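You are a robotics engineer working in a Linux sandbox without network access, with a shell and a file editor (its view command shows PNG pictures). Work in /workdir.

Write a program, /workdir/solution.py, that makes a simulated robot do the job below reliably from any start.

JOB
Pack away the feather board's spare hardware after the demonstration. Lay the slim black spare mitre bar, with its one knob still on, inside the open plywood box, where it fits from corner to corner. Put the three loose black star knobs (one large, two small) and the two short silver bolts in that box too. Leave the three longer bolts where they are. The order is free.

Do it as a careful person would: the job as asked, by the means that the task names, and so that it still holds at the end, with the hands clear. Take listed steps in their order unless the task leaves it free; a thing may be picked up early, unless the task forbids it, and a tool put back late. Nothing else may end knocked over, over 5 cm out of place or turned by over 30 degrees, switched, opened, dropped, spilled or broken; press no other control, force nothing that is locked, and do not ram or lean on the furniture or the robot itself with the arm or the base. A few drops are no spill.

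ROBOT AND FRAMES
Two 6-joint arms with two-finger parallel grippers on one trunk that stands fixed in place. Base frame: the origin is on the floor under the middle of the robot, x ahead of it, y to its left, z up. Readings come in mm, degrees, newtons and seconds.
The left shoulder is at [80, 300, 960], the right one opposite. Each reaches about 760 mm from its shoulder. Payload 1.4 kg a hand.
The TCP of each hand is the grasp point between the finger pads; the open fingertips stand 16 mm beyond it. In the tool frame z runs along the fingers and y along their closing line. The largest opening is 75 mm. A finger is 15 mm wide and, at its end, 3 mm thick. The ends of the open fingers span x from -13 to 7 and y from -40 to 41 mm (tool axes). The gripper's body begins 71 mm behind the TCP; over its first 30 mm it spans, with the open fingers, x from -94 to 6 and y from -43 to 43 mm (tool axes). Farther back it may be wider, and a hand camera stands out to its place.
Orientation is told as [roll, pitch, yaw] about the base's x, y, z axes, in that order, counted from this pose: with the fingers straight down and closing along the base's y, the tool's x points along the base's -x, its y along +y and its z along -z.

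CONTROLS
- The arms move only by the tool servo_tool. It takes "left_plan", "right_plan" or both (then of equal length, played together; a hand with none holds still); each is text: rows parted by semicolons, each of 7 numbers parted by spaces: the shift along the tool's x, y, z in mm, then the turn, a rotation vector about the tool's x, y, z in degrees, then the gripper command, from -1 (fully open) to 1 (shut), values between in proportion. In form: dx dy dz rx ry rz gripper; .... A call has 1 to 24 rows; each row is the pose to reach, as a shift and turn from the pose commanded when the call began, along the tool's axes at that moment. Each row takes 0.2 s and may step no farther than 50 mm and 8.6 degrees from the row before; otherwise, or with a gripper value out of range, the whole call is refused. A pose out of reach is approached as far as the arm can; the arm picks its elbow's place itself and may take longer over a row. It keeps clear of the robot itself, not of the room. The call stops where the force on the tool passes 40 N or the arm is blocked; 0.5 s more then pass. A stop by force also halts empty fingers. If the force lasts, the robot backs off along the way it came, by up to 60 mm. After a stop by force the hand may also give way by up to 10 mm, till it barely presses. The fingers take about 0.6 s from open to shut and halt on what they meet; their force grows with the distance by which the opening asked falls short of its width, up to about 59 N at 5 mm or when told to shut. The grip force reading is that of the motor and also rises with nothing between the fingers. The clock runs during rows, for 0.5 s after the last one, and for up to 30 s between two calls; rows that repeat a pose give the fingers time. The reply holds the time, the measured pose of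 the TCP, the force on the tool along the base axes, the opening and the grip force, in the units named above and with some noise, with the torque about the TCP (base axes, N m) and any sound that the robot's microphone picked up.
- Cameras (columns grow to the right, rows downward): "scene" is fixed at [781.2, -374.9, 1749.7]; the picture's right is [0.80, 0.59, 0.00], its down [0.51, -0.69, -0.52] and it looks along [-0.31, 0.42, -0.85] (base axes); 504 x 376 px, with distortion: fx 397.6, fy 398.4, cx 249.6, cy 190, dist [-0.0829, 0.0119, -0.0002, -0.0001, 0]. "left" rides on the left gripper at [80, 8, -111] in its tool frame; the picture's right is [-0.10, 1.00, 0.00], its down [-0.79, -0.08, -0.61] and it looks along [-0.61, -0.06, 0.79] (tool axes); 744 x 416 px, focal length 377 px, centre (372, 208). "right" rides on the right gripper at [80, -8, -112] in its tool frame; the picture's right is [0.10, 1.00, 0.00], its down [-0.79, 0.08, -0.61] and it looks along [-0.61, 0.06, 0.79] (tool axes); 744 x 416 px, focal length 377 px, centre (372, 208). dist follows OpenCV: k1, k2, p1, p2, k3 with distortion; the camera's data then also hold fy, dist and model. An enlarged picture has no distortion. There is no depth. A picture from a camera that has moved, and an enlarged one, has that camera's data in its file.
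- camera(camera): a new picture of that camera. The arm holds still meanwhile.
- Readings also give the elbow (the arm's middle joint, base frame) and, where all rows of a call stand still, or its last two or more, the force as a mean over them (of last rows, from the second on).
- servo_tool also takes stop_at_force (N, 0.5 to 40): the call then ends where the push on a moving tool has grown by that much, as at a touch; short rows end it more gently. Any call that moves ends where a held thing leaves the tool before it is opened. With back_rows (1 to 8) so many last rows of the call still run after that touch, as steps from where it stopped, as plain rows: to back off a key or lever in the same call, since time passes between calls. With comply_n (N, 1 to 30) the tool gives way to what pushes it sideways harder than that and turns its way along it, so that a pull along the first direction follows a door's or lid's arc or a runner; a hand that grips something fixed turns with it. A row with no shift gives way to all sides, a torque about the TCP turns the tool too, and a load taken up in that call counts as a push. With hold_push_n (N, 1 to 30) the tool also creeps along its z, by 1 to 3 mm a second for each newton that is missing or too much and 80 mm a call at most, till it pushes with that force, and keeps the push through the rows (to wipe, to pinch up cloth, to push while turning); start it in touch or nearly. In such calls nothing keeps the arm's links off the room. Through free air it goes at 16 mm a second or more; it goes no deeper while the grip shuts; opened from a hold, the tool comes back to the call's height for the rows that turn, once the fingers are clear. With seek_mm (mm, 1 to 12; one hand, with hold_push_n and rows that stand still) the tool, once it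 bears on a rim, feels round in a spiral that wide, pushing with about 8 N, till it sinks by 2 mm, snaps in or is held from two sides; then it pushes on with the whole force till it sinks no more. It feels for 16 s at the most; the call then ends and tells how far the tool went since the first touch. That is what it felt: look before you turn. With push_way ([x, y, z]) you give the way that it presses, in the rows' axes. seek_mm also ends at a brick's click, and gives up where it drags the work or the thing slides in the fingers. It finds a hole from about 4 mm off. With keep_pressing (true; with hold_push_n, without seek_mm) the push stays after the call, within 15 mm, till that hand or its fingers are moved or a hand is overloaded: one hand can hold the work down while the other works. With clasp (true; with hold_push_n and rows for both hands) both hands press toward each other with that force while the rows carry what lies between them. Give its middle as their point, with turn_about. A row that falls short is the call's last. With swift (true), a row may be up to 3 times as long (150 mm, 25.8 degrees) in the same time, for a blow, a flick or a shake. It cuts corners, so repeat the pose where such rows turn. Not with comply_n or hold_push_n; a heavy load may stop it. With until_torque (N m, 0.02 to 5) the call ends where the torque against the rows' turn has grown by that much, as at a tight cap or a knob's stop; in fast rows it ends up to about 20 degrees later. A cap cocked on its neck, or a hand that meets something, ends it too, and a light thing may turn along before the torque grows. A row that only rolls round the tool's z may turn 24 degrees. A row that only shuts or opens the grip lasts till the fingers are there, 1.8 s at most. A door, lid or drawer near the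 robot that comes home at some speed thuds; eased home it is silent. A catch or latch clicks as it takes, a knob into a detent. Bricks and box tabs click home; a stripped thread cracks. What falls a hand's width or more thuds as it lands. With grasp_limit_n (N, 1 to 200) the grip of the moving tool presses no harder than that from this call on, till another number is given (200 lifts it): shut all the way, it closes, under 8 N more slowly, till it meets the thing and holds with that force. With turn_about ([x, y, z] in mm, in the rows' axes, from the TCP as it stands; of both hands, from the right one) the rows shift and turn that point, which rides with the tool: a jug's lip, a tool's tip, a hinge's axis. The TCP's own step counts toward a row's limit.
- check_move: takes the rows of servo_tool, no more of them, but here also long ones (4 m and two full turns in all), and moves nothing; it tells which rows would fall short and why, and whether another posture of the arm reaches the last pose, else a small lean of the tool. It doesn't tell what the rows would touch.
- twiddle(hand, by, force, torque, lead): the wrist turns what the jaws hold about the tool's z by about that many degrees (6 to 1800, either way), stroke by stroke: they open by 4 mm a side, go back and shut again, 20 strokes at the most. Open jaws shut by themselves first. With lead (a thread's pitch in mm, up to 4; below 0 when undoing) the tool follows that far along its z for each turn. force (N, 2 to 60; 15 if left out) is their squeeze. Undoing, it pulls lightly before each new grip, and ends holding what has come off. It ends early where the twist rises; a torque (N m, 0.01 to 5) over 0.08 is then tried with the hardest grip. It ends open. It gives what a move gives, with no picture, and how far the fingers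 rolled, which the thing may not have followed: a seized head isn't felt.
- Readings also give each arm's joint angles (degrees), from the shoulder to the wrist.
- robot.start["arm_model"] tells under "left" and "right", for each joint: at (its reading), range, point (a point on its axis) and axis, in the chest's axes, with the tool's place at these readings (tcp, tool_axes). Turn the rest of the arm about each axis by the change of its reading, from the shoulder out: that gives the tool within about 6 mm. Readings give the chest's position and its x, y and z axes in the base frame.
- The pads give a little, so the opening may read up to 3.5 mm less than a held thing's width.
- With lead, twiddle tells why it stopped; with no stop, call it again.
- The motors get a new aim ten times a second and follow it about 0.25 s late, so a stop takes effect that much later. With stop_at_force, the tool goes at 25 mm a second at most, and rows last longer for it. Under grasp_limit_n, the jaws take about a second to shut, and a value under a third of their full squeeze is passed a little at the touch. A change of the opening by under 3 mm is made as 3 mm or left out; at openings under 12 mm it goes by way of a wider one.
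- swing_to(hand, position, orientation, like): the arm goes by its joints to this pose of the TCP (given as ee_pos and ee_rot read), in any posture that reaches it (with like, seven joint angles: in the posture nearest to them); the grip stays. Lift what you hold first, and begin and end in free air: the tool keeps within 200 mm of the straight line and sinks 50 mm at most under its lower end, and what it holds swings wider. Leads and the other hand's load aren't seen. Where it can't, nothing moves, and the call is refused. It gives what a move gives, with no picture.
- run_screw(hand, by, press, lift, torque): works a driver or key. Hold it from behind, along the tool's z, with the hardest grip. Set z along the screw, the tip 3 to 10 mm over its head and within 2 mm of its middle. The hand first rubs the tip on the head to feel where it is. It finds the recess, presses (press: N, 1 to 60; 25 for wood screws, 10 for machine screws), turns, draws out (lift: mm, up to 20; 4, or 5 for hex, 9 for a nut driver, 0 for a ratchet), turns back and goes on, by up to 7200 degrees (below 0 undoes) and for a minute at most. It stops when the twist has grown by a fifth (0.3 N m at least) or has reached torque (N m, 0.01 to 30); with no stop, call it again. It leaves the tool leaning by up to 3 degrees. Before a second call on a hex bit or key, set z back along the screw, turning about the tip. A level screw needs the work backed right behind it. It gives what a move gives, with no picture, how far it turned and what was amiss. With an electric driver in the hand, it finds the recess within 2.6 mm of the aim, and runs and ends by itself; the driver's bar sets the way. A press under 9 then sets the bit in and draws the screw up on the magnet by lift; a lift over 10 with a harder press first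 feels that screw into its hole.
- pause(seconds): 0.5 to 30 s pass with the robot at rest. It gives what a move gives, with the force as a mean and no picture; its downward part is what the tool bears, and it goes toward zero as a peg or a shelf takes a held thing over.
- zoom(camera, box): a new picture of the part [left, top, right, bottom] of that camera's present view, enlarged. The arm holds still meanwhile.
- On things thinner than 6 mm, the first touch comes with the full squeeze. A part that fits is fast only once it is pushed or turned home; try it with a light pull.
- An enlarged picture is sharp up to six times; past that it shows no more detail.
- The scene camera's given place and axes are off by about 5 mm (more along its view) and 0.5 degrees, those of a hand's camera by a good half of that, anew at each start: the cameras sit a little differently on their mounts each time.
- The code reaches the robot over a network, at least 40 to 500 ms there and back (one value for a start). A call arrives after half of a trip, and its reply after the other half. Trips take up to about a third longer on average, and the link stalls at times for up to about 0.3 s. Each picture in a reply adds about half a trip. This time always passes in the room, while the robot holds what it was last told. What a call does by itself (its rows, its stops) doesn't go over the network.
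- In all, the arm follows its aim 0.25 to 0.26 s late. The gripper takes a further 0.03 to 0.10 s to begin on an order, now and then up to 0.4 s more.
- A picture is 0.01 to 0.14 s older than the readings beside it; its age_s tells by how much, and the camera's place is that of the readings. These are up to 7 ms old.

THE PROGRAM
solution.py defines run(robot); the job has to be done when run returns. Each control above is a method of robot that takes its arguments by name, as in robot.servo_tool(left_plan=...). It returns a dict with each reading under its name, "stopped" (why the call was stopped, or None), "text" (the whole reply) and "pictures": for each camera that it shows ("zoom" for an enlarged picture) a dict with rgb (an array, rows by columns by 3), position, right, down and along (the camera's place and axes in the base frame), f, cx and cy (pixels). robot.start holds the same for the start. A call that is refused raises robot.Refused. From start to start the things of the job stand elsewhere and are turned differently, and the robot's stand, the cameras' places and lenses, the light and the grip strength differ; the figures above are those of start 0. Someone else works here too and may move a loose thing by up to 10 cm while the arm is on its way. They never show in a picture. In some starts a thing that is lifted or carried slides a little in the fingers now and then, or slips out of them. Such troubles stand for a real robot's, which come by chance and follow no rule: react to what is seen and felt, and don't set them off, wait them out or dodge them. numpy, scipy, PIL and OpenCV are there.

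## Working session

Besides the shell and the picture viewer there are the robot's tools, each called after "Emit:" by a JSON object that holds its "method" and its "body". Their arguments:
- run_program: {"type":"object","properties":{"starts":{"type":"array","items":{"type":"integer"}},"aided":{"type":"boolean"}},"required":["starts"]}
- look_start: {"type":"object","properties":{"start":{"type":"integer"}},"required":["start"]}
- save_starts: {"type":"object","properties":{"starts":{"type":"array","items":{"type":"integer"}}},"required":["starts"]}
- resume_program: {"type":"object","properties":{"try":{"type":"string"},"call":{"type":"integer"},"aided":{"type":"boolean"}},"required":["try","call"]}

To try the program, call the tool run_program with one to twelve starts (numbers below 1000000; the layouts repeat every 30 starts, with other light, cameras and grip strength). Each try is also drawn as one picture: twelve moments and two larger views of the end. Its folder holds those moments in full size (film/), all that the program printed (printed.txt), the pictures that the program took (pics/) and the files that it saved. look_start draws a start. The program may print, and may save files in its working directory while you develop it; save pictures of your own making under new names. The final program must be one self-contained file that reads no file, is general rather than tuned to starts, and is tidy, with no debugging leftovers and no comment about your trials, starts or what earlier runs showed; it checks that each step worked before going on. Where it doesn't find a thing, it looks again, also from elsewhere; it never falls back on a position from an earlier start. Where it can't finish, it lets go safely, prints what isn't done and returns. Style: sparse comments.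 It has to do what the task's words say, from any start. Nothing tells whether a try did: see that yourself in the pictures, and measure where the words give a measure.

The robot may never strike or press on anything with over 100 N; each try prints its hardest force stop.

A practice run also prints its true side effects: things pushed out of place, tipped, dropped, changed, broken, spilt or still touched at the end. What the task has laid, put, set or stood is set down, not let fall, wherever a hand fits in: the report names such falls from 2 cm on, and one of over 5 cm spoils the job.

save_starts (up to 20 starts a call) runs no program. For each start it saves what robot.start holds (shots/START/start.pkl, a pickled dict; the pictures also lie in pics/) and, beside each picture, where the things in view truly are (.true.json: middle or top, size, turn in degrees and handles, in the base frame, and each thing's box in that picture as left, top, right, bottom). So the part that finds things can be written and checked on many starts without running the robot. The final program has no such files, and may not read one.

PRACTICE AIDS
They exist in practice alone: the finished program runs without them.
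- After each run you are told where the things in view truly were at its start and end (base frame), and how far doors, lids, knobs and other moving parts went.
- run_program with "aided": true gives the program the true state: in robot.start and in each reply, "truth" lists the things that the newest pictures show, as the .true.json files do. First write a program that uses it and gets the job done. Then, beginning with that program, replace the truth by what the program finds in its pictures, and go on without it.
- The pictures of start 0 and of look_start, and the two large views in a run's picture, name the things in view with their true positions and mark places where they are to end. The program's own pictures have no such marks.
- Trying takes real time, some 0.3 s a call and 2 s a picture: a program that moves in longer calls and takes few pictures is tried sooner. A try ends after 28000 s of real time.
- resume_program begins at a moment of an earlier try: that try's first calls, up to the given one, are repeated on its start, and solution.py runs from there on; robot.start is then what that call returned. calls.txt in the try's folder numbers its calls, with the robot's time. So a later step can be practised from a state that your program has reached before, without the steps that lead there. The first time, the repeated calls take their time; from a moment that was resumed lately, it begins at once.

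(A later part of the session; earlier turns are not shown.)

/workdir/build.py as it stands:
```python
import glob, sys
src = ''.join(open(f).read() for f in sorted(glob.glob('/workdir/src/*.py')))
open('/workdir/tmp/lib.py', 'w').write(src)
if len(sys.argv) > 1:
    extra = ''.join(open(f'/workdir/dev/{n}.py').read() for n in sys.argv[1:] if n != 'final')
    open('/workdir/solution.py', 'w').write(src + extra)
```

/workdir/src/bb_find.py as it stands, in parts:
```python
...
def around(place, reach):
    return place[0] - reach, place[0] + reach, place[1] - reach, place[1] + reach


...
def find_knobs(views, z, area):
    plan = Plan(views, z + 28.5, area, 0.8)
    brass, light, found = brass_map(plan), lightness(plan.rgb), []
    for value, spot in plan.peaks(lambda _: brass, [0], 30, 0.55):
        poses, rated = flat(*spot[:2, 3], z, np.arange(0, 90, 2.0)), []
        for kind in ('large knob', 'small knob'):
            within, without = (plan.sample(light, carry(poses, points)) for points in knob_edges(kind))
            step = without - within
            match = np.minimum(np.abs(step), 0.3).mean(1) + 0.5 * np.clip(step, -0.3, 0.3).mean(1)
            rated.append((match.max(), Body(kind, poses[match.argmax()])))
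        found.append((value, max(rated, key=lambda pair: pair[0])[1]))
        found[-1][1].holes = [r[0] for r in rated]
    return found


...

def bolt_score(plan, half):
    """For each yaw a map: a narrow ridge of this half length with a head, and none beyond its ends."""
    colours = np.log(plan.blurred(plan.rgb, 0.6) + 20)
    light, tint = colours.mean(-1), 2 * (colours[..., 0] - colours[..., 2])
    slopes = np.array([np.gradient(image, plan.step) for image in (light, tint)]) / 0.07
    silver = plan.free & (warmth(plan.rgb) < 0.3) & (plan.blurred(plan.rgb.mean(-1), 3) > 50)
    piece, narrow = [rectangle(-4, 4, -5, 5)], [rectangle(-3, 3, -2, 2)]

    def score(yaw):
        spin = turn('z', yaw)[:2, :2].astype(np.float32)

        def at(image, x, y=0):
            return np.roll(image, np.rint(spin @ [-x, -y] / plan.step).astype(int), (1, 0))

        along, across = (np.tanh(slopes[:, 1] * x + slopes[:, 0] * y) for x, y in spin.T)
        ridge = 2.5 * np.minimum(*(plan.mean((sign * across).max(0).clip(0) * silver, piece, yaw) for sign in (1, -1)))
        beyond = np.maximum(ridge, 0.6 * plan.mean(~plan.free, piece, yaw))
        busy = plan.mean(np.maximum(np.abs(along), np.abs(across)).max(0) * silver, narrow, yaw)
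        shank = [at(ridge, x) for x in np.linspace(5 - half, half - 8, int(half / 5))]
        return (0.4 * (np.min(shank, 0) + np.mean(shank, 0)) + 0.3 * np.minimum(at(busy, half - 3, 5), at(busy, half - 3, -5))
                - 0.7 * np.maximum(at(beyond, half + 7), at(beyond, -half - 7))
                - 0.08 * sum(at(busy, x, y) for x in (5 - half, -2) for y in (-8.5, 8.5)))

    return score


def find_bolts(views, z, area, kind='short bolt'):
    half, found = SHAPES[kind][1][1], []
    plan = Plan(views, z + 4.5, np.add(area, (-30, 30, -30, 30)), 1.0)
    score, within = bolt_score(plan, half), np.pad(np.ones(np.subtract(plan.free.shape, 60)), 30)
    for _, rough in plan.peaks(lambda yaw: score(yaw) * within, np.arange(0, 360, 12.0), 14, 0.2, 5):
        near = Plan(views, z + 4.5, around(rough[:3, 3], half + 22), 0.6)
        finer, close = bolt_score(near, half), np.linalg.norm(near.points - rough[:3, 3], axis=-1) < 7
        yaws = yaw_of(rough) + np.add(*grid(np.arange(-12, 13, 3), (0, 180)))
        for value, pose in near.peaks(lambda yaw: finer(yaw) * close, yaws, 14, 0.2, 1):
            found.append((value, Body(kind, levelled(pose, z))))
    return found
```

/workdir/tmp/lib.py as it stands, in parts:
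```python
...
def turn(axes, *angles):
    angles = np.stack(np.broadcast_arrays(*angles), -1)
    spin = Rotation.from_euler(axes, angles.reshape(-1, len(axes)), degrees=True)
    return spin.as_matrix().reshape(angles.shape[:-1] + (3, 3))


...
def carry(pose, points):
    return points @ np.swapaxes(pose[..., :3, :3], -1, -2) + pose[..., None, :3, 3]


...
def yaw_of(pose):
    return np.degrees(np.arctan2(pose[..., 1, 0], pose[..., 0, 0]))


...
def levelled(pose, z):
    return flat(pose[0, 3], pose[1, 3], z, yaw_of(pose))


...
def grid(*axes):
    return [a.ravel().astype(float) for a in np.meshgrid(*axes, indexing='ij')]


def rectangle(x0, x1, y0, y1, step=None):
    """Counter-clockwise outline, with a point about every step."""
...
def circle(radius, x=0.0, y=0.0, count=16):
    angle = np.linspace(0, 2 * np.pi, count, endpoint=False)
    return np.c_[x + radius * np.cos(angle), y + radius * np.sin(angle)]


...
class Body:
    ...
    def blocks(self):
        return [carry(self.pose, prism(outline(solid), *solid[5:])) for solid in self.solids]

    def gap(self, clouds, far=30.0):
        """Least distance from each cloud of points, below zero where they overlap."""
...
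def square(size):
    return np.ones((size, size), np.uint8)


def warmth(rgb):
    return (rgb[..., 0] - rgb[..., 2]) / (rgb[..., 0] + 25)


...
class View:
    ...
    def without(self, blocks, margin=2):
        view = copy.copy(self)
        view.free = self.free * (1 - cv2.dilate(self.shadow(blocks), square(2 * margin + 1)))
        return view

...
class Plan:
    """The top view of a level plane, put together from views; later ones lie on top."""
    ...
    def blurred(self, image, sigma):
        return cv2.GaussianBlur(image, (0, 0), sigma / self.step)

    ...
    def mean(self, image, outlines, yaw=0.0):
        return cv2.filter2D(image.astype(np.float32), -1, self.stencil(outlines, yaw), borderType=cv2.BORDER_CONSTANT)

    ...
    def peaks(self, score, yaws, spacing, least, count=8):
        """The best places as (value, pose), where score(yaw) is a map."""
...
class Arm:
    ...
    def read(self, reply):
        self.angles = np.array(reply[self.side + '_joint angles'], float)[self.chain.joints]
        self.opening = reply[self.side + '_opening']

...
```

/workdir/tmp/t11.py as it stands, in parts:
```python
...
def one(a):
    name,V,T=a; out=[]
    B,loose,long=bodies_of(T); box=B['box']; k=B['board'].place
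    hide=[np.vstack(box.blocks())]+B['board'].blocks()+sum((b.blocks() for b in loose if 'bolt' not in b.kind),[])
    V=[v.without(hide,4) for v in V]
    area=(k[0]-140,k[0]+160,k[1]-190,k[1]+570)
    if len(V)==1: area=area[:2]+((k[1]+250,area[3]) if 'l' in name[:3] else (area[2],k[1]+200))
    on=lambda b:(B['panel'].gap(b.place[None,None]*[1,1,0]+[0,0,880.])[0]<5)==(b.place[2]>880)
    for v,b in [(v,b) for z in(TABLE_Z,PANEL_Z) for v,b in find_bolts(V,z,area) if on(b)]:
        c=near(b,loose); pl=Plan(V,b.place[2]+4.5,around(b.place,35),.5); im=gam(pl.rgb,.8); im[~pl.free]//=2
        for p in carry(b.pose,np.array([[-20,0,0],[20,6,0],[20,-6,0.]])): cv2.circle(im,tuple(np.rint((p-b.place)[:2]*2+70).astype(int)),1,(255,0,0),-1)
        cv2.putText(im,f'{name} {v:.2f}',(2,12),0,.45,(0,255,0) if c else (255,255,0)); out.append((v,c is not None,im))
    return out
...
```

View /workdir/tmp/a.png

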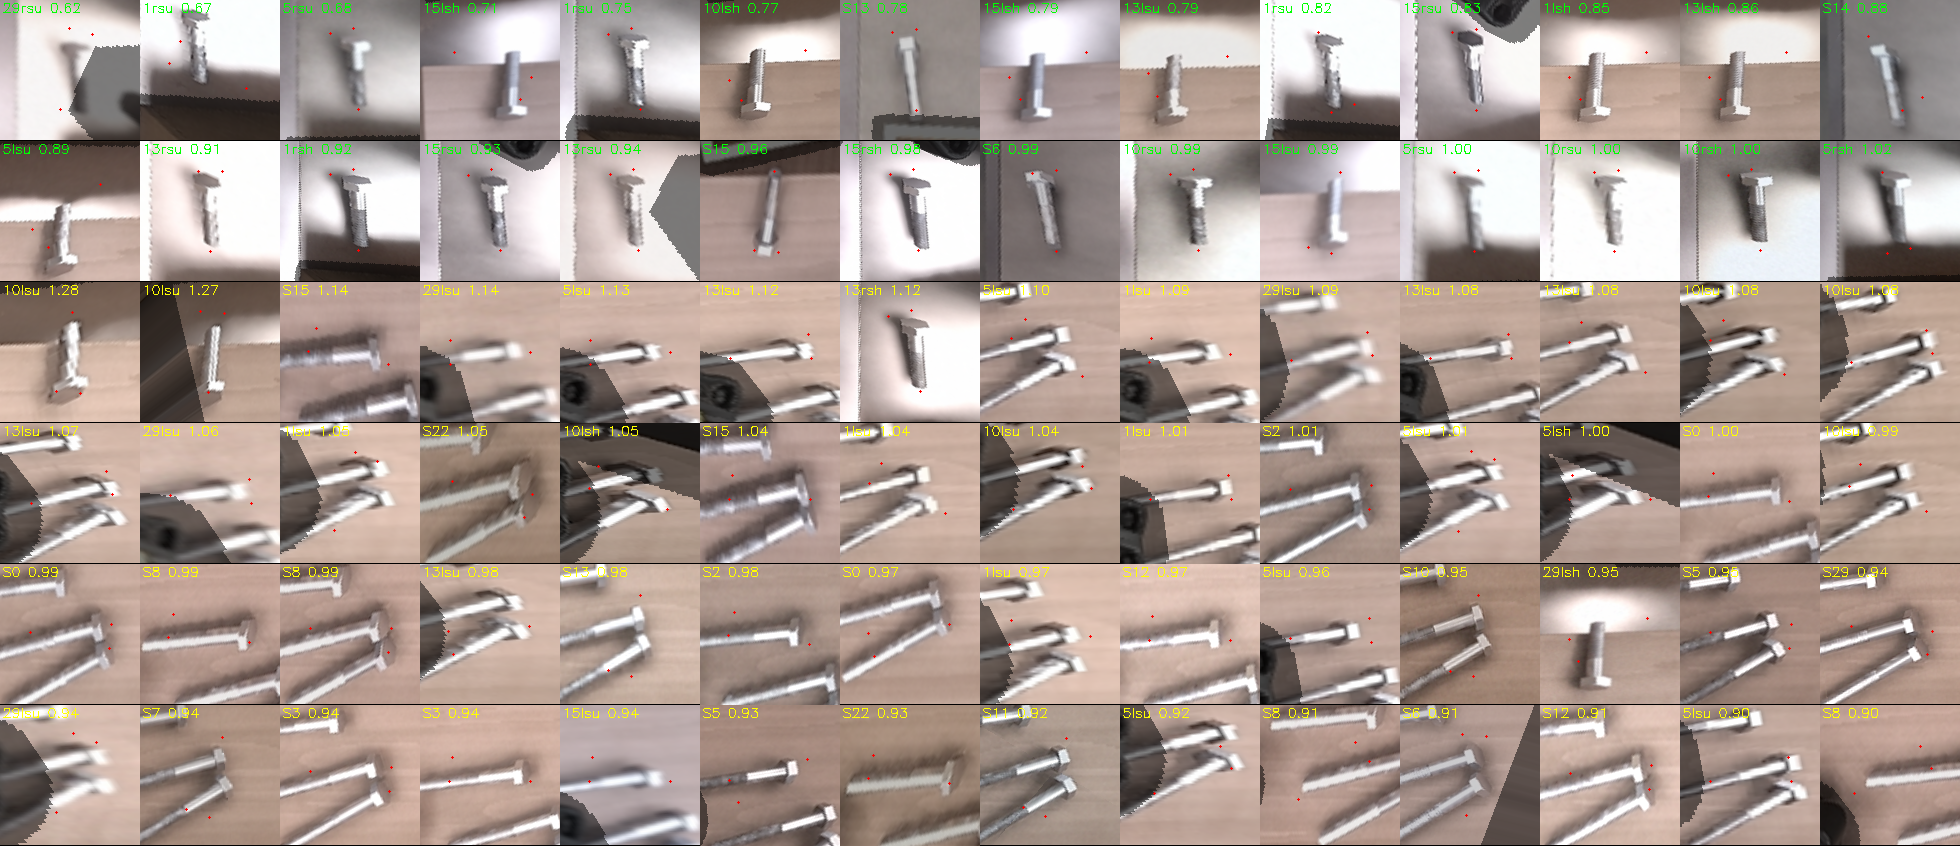

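```bash
cd /workdir && python3 - <<'EOF'
s=open('src/bb_find.py').read()
a=s.index('def bolt_score')
s=s[:a]+'''def bolt_score(plan, half):
    """For each yaw a map: a narrow ridge of this half length with a head, and none beyond its ends."""
    colours = np.log(plan.blurred(plan.rgb, 0.6) + 20)
    light, tint = colours.mean(-1), 2 * (colours[..., 0] - colours[..., 2])
    slopes = np.array([np.gradient(image, plan.step) for image in (light, tint)])
    steep = np.hypot(slopes[:, 0], slopes[:, 1]) + 1e-6
    edge = np.tanh(steep / 0.07) * (plan.free & (warmth(plan.rgb) < 0.3) & (plan.blurred(plan.rgb.mean(-1), 3) > 50))
    busy, hidden = plan.mean(edge.max(0), [circle(2.3)]), plan.mean(~plan.free, [circle(4)])

    def score(yaw):
        spin = turn('z', yaw)[:2, :2].astype(np.float32)

        def at(image, x, y=0):
            return np.roll(image, np.rint(spin @ [-x, -y] / plan.step).astype(int), (1, 0))

        facing = (slopes[:, 1] * spin[0, 1] + slopes[:, 0] * spin[1, 1]) / steep
        across = edge * facing * np.square(np.square(facing))
        ridge = 3 * np.minimum(*(plan.mean((sign * across).max(0).clip(0), [rectangle(-4, 4, -5, 5)], yaw) for sign in (1, -1)))
        beyond = np.maximum(ridge, 0.6 * hidden)
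        shank = [at(ridge, x) for x in np.linspace(5 - half, half - 9, int(half / 5))]
        return (0.4 * (np.min(shank, 0) + np.mean(shank, 0)) + 0.3 * np.minimum(at(busy, half - 3, 5), at(busy, half - 3, -5))
                - 0.7 * np.maximum(at(beyond, half + 7), at(beyond, -half - 7))
                - 0.08 * sum(at(busy, x, y) for x in (5 - half, -2) for y in (-8.5, 8.5)))

    return score


def find_bolts(views, z, area):
    plan, found = Plan(views, z + 4.5, np.add(area, (-30, 30, -30, 30)), 1.0), []
    within = np.pad(np.ones(np.subtract(plan.free.shape, 60), np.float32), 30)
    for kind, half, bonus in (('short bolt', 17, 0), ('long bolt', 29, 0.25)):
        score = bolt_score(plan, half)
        for _, rough in plan.peaks(lambda yaw: score(yaw) * within, np.arange(0, 360, 12.0), 12, 0.35, 5):
            near = Plan(views, z + 4.5, around(rough[:3, 3], half + 22), 0.6)
            finer, close = bolt_score(near, half), np.linalg.norm(near.points - rough[:3, 3], axis=-1) < 7
            yaws = yaw_of(rough) + np.add(*grid(np.arange(-9, 10, 3), (0, 180)))
            for value, pose in near.peaks(lambda yaw: finer(yaw) * close, yaws, 14, 0.4, 1):
                found.append((value + bonus, Body(kind, levelled(pose, z))))
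    return distinct(found)


def distinct(found):
    """Rated bodies, best first, without those that lie on better ones."""
    kept = []
    for value, body in sorted(found, key=lambda pair: -pair[0]):
        core = carry(body.pose, np.array([[x, 0, 4.0] for x in (-8, 0, 8)]))
        if all(other.gap(core[None])[0] > 2 for _, other in kept):
            kept.append((value, body))
    return kept


'''
open('src/bb_find.py','w').write(s)
t=open('tmp/t11.py').read()
t=t.replace("c=near(b,loose); pl","c=near(b,loose if b.kind[0]=='s' else long)\n        if b.kind[0]=='l':\n            print(name,'long',round(v,2),c is not None,end='; ')\n            if c: continue\n        pl").replace("f'{name} {v:.2f}'","f'{name} {v:.2f}{b.kind[0]}'")
open('tmp/t11.py','w').write(t)
EOF
python3 build.py && cd tmp && time python3 t11.py
```

```text
S1 long 1.58 True; S1 long 1.43 True; S1 long 1.34 True; S10 long 0.89 False; S10 long 1.65 True; S10 long 1.55 True; S10 long 1.52 True; S13 long 1.64 True; S13 long 1.63 True; S13 long 1.25 True; S15 long 0.72 False; S15 long 1.52 True; S15 long 1.5 True; S15 long 1.35 True; S29 long 1.79 True; S29 long 1.68 True; S29 long 1.67 True; S5 long 0.84 False; S5 long 0.82 False; S5 long 1.56 True; S5 long 1.45 True; S5 long 0.92 False; S0 long 1.75 True; S0 long 1.71 True; S0 long 1.61 True; S11 long 1.61 True; S11 long 1.47 True; S11 long 0.94 True; S11 long 0.74 False; S12 long 0.93 False; S12 long 0.93 False; S12 long 1.68 True; S12 long 1.66 True; S12 long 1.61 True; S14 long 1.07 False; S14 long 1.74 True; S14 long 1.69 True; S14 long 1.56 True; S14 long 0.91 False; S14 long 0.84 False; S2 long 1.76 True; S2 long 1.68 True; S2 long 1.64 True; S22 long 1.76 True; S22 long 1.61 True; S22 long 1.57 True; S3 long 1.8 True; S3 long 1.73 True; S3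 long 1.7 True; S4 long 1.61 True; S4 long 1.61 True; S4 long 1.5 True; S4 long 0.91 False; S4 long 0.73 False; S6 long 1.04 False; S6 long 1.75 True; S6 long 1.72 True; S6 long 1.58 True; S7 long 1.73 True; S7 long 1.69 True; S7 long 1.32 True; S8 long 0.88 False; S8 long 0.83 False; S8 long 1.71 True; S8 long 1.68 True; S8 long 1.59 True; S9 long 0.86 False; S9 long 1.73 True; S9 long 1.62 True; S9 long 1.53 True; 1lsu long 0.68 False; 1lsu long 0.96 False; 1lsu long 1.54 True; 1lsu long 0.85 False; 1lsu long 0.75 False; 1lsh long 0.76 False; 1rsu long 0.81 False; 1rsh long 1.08 False; 5lsu long 0.99 False; 5lsu long 0.79 False; 5lsu long 0.76 False; 5lsu long 1.0 False; 5lsu long 0.77 False; 5lsu long 0.77 False; 5lsu long 1.69 True; 5lsu long 0.77 False; 5lsu long 0.71 False; 5lsu long 1.05 False; 5lsu long 0.84 False; 5lsh long 1.0 False; 5lsh long 0.75 False; 5lsh long 0.7 False; 5rsu long 0.97 False; 5rsu long 0.83 False; 5rsu long 0.75 False; 5rsu long 0.67 False; 5rsh long 0.99 False; 5rsh long 0.87 False; 10lsu long 1.14 False; 10lsu long 0.74 False; 10lsu long 0.73 False; 10lsu long 0.7 False; 10lsu long 1.16 False; 10lsu long 0.84 False; 10lsu long 0.75 False; 10lsu long 1.49 True; 10lsu long 0.94 False; 10lsu long 0.83 False; 10lsu long 0.77 False; 10lsh long 0.95 False; 10lsh long 0.83 False; 10lsh long 0.91 False; 10rsu long 0.97 False; 10rsu long 0.8 False; 10rsu long 0.79 False; 10rsu long 0.76 False; 10rsu long 0.92 False; 10rsu long 0.9 False; 10rsh long 1.03 False; 10rsh long 0.88 False; 10rsh long 0.74 False; 13lsu long 0.9 False; 13lsu long 0.89 False; 13lsu long 0.84 False; 13lsu long 0.91 False; 13lsu long 0.87 False; 13lsu long 0.86 False; 13lsu long 0.79 False; 13lsu long 1.59 True; 13lsu long 0.77 False; 13lsu long 0.79 False; 13lsh long 0.9 False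; 13lsh long 0.88 False; 13lsh long 0.87 False; 13rsu long 0.83 False; 13rsu long 0.78 False; 13rsu long 1.0 False; 13rsu long 0.78 False; 13rsu long 0.76 False; 13rsu long 0.65 False; 13rsh long 0.8 False; 13rsh long 0.74 False; 13rsh long 0.72 False; 15lsu long 0.71 False; 15lsu long 0.69 False; 15lsu long 0.85 False; 15lsu long 0.67 False; 15lsu long 1.45 True; 15lsu long 1.23 True; 15lsu long 0.68 False; 15lsu long 1.17 True; 15lsu long 0.92 True; 15lsu long 0.78 False; 15lsu long 0.74 False; 15lsh long 0.83 False; 15lsh long 0.8 False; 15lsh long 0.88 False; 15rsu long 0.67 False; 15rsu long 0.73 False; 15rsu long 0.72 False; 15rsh long 1.09 False; 15rsh long 0.9 False; 29lsu long 0.9 False; 29lsu long 0.7 False; 29lsu long 0.99 False; 29lsu long 0.85 False; 29lsu long 0.78 False; 29lsu long 0.67 False; 29lsu long 0.79 False; 29lsu long 0.76 False; 29lsu long 1.05 True; 29lsu long 0.85 False; 29lsu long 0.83 False; 29lsu long 0.78 False; 29lsu long 0.75 False; 29lsu long 0.72 False; 29lsh long 0.74 False; 29rsu long 0.97 False; 29rsu long 0.9 False; 29rsu long 0.88 False; 29rsu long 0.86 False; 29rsu long 0.94 False; 29rsu long 0.79 False; 29rsu long 0.68 False; 29rsu long 0.67 False; 29rsh long 1.08 False; 29rsh long 0.94 False; 29rsh long 0.87 False; 64 [0.64, 0.66, 0.67, 0.74, 0.89, 0.89, 0.9, 0.93, 0.95, 0.96, 0.96, 0.97, 0.99, 1.02, 1.03, 1.03, 1.03, 1.04, 1.04, 1.07, 1.09, 1.1, 1.11, 1.12, 1.12, 1.14, 1.15, 1.15, 1.16, 1.16, 1.19, 1.19, 1.19, 1.2, 1.2, 1.2, 1.21, 1.22, 1.24, 1.24, 1.24, 1.25, 1.26, 1.26, 1.27, 1.27, 1.29, 1.3, 1.3, 1.3, 1.31, 1.32, 1.32, 1.33, 1.33, 1.34, 1.38, 1.41, 1.41, 1.41, 1.44, 1.45, 1.54, 1.56]
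[1.46, 1.33, 1.32, 1.29, 1.28, 1.22, 1.2, 1.16, 1.16, 1.14, 1.13, 1.11, 1.11, 1.11, 1.09, 1.09, 1.08, 1.08, 1.07, 1.07, 1.07, 1.07, 1.06, 1.06, 1.06, 1.05, 1.05, 1.05, 1.05, 1.05, 1.04, 1.04, 1.04, 1.03, 1.01, 1.0, 1.0, 1.0, 0.99, 0.99]
real	3m41.895s
user	3m39.393s
sys	0m2.798s
```

View /workdir/tmp/a.png

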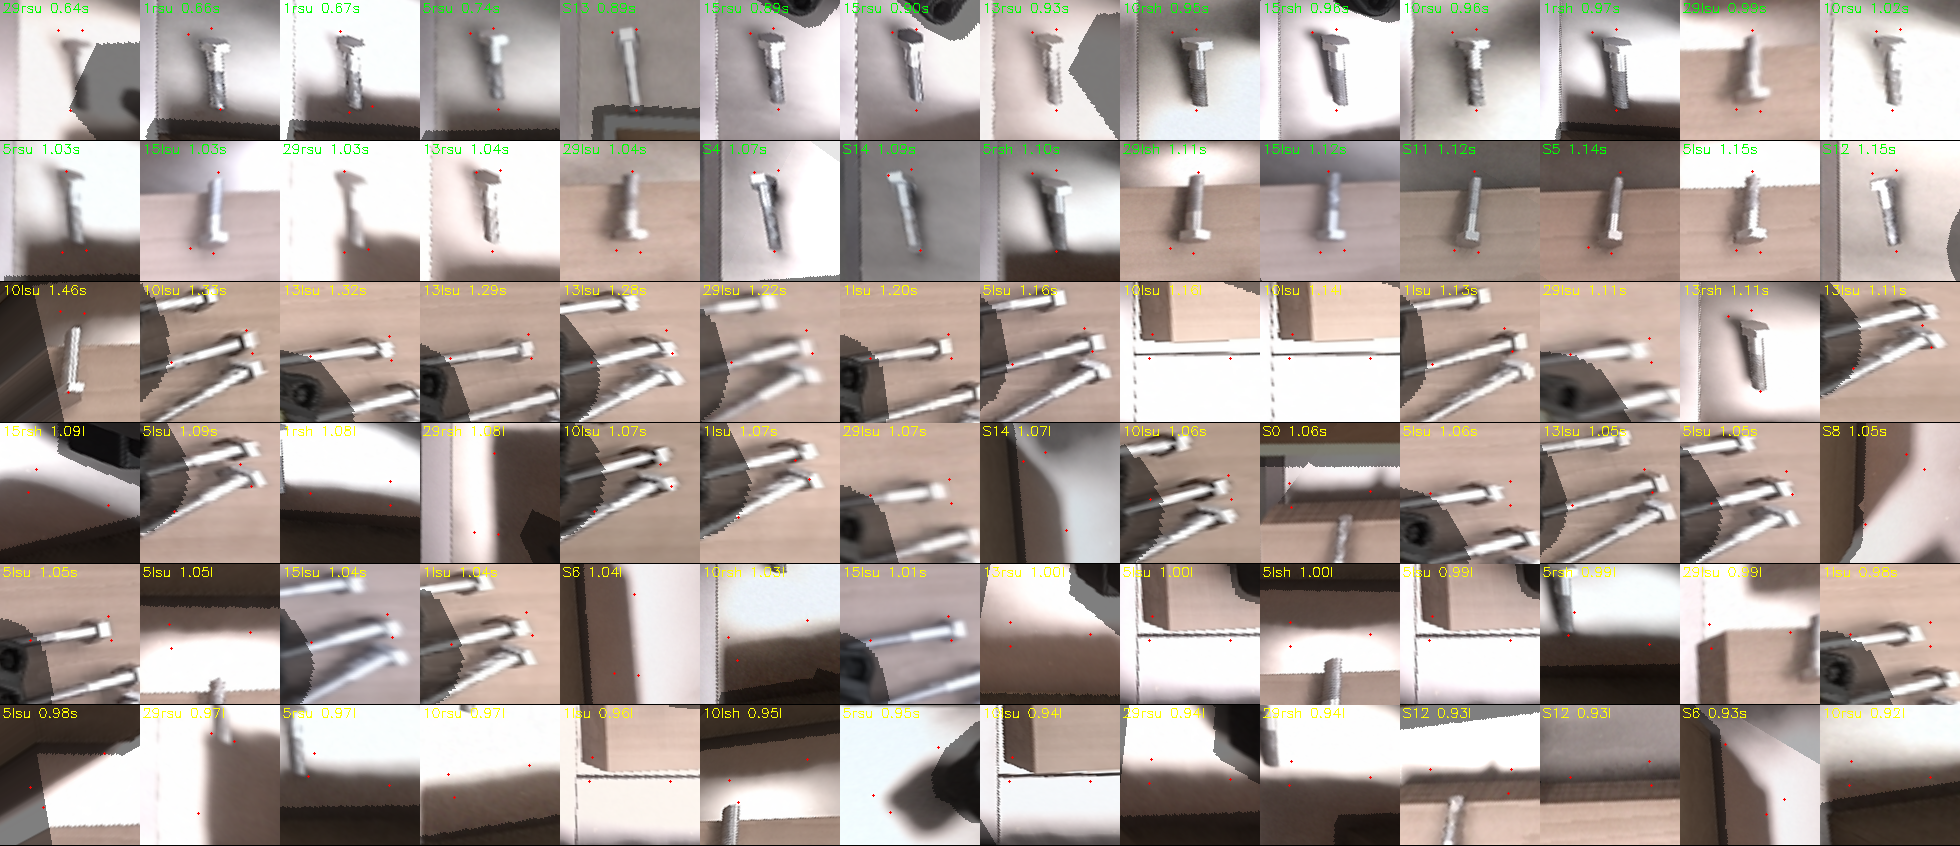

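```bash
cd /workdir && python3 - <<'EOF'
s=open('src/bb_find.py').read()
s=s.replace("""        ridge = 3 * np.minimum(*(plan.mean((sign * across).max(0).clip(0), [rectangle(-4, 4, -5, 5)], yaw) for sign in (1, -1)))
""","""        flanks = plan.mean(np.dstack([*across, *-across]).clip(0), [rectangle(-4, 4, -5, 5)], yaw)
        ridge = 3 * np.maximum(np.minimum(flanks[..., 0], flanks[..., 2]), np.minimum(flanks[..., 1], flanks[..., 3]))
""")
s=s.replace("""        found[-1][1].holes = [r[0] for r in rated]
""","")
open('src/bb_find.py','w').write(s)
t=open('tmp/t11.py').read()
t=t.replace("print(name,'long',round(v,2),c is not None,end='; ')","if c and name[0]=='S': print(round(v,2),end=' ')").replace("    V=[v.without(hide,4)","    if len(V)==1: hide+=sum((b.blocks() for b in long),[])\n    V=[v.without(hide,4)")
open('tmp/t11.py','w').write(t)
EOF
python3 build.py && cd tmp && time python3 t11.py
```

```text
1.05 0.96 0.9 1.06 1.05 0.88 1.14 1.13 1.04 0.93 0.92 1.24 1.12 1.07 1.06 1.04 1.04 1.03 1.03 1.06 1.05 1.07 1.06 1.02 1.12 1.04 1.02 1.08 1.06 1.01 1.01 0.98 0.91 1.2 1.16 1.1 1.1 1.05 0.97 1.11 1.06 1.0 1.16 1.14 0.72 1.0 0.98 0.91 1.17 1.04 1.02 64 [0.43, 0.52, 0.52, 0.53, 0.55, 0.57, 0.57, 0.58, 0.59, 0.59, 0.6, 0.6, 0.6, 0.61, 0.61, 0.61, 0.61, 0.62, 0.63, 0.64, 0.64, 0.64, 0.65, 0.65, 0.67, 0.67, 0.69, 0.7, 0.7, 0.71, 0.71, 0.72, 0.72, 0.73, 0.74, 0.74, 0.74, 0.75, 0.75, 0.76, 0.76, 0.77, 0.79, 0.79, 0.8, 0.81, 0.81, 0.82, 0.83, 0.83, 0.84, 0.85, 0.85, 0.86, 0.86, 0.87, 0.88, 0.88, 0.89, 0.89, 0.89, 0.93, 0.95, 0.96]
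[0.89, 0.86, 0.86, 0.82, 0.82, 0.81, 0.79, 0.77, 0.76, 0.75, 0.75, 0.75, 0.74, 0.71, 0.71, 0.7, 0.69, 0.69, 0.69, 0.69, 0.68, 0.67, 0.66, 0.65, 0.64, 0.64, 0.59, 0.58, 0.55, 0.53, 0.52, 0.52, 0.51, 0.51, 0.5, 0.49, 0.48, 0.48, 0.48, 0.48]
real	5m8.609s
user	5m2.945s
sys	0m5.364s
```

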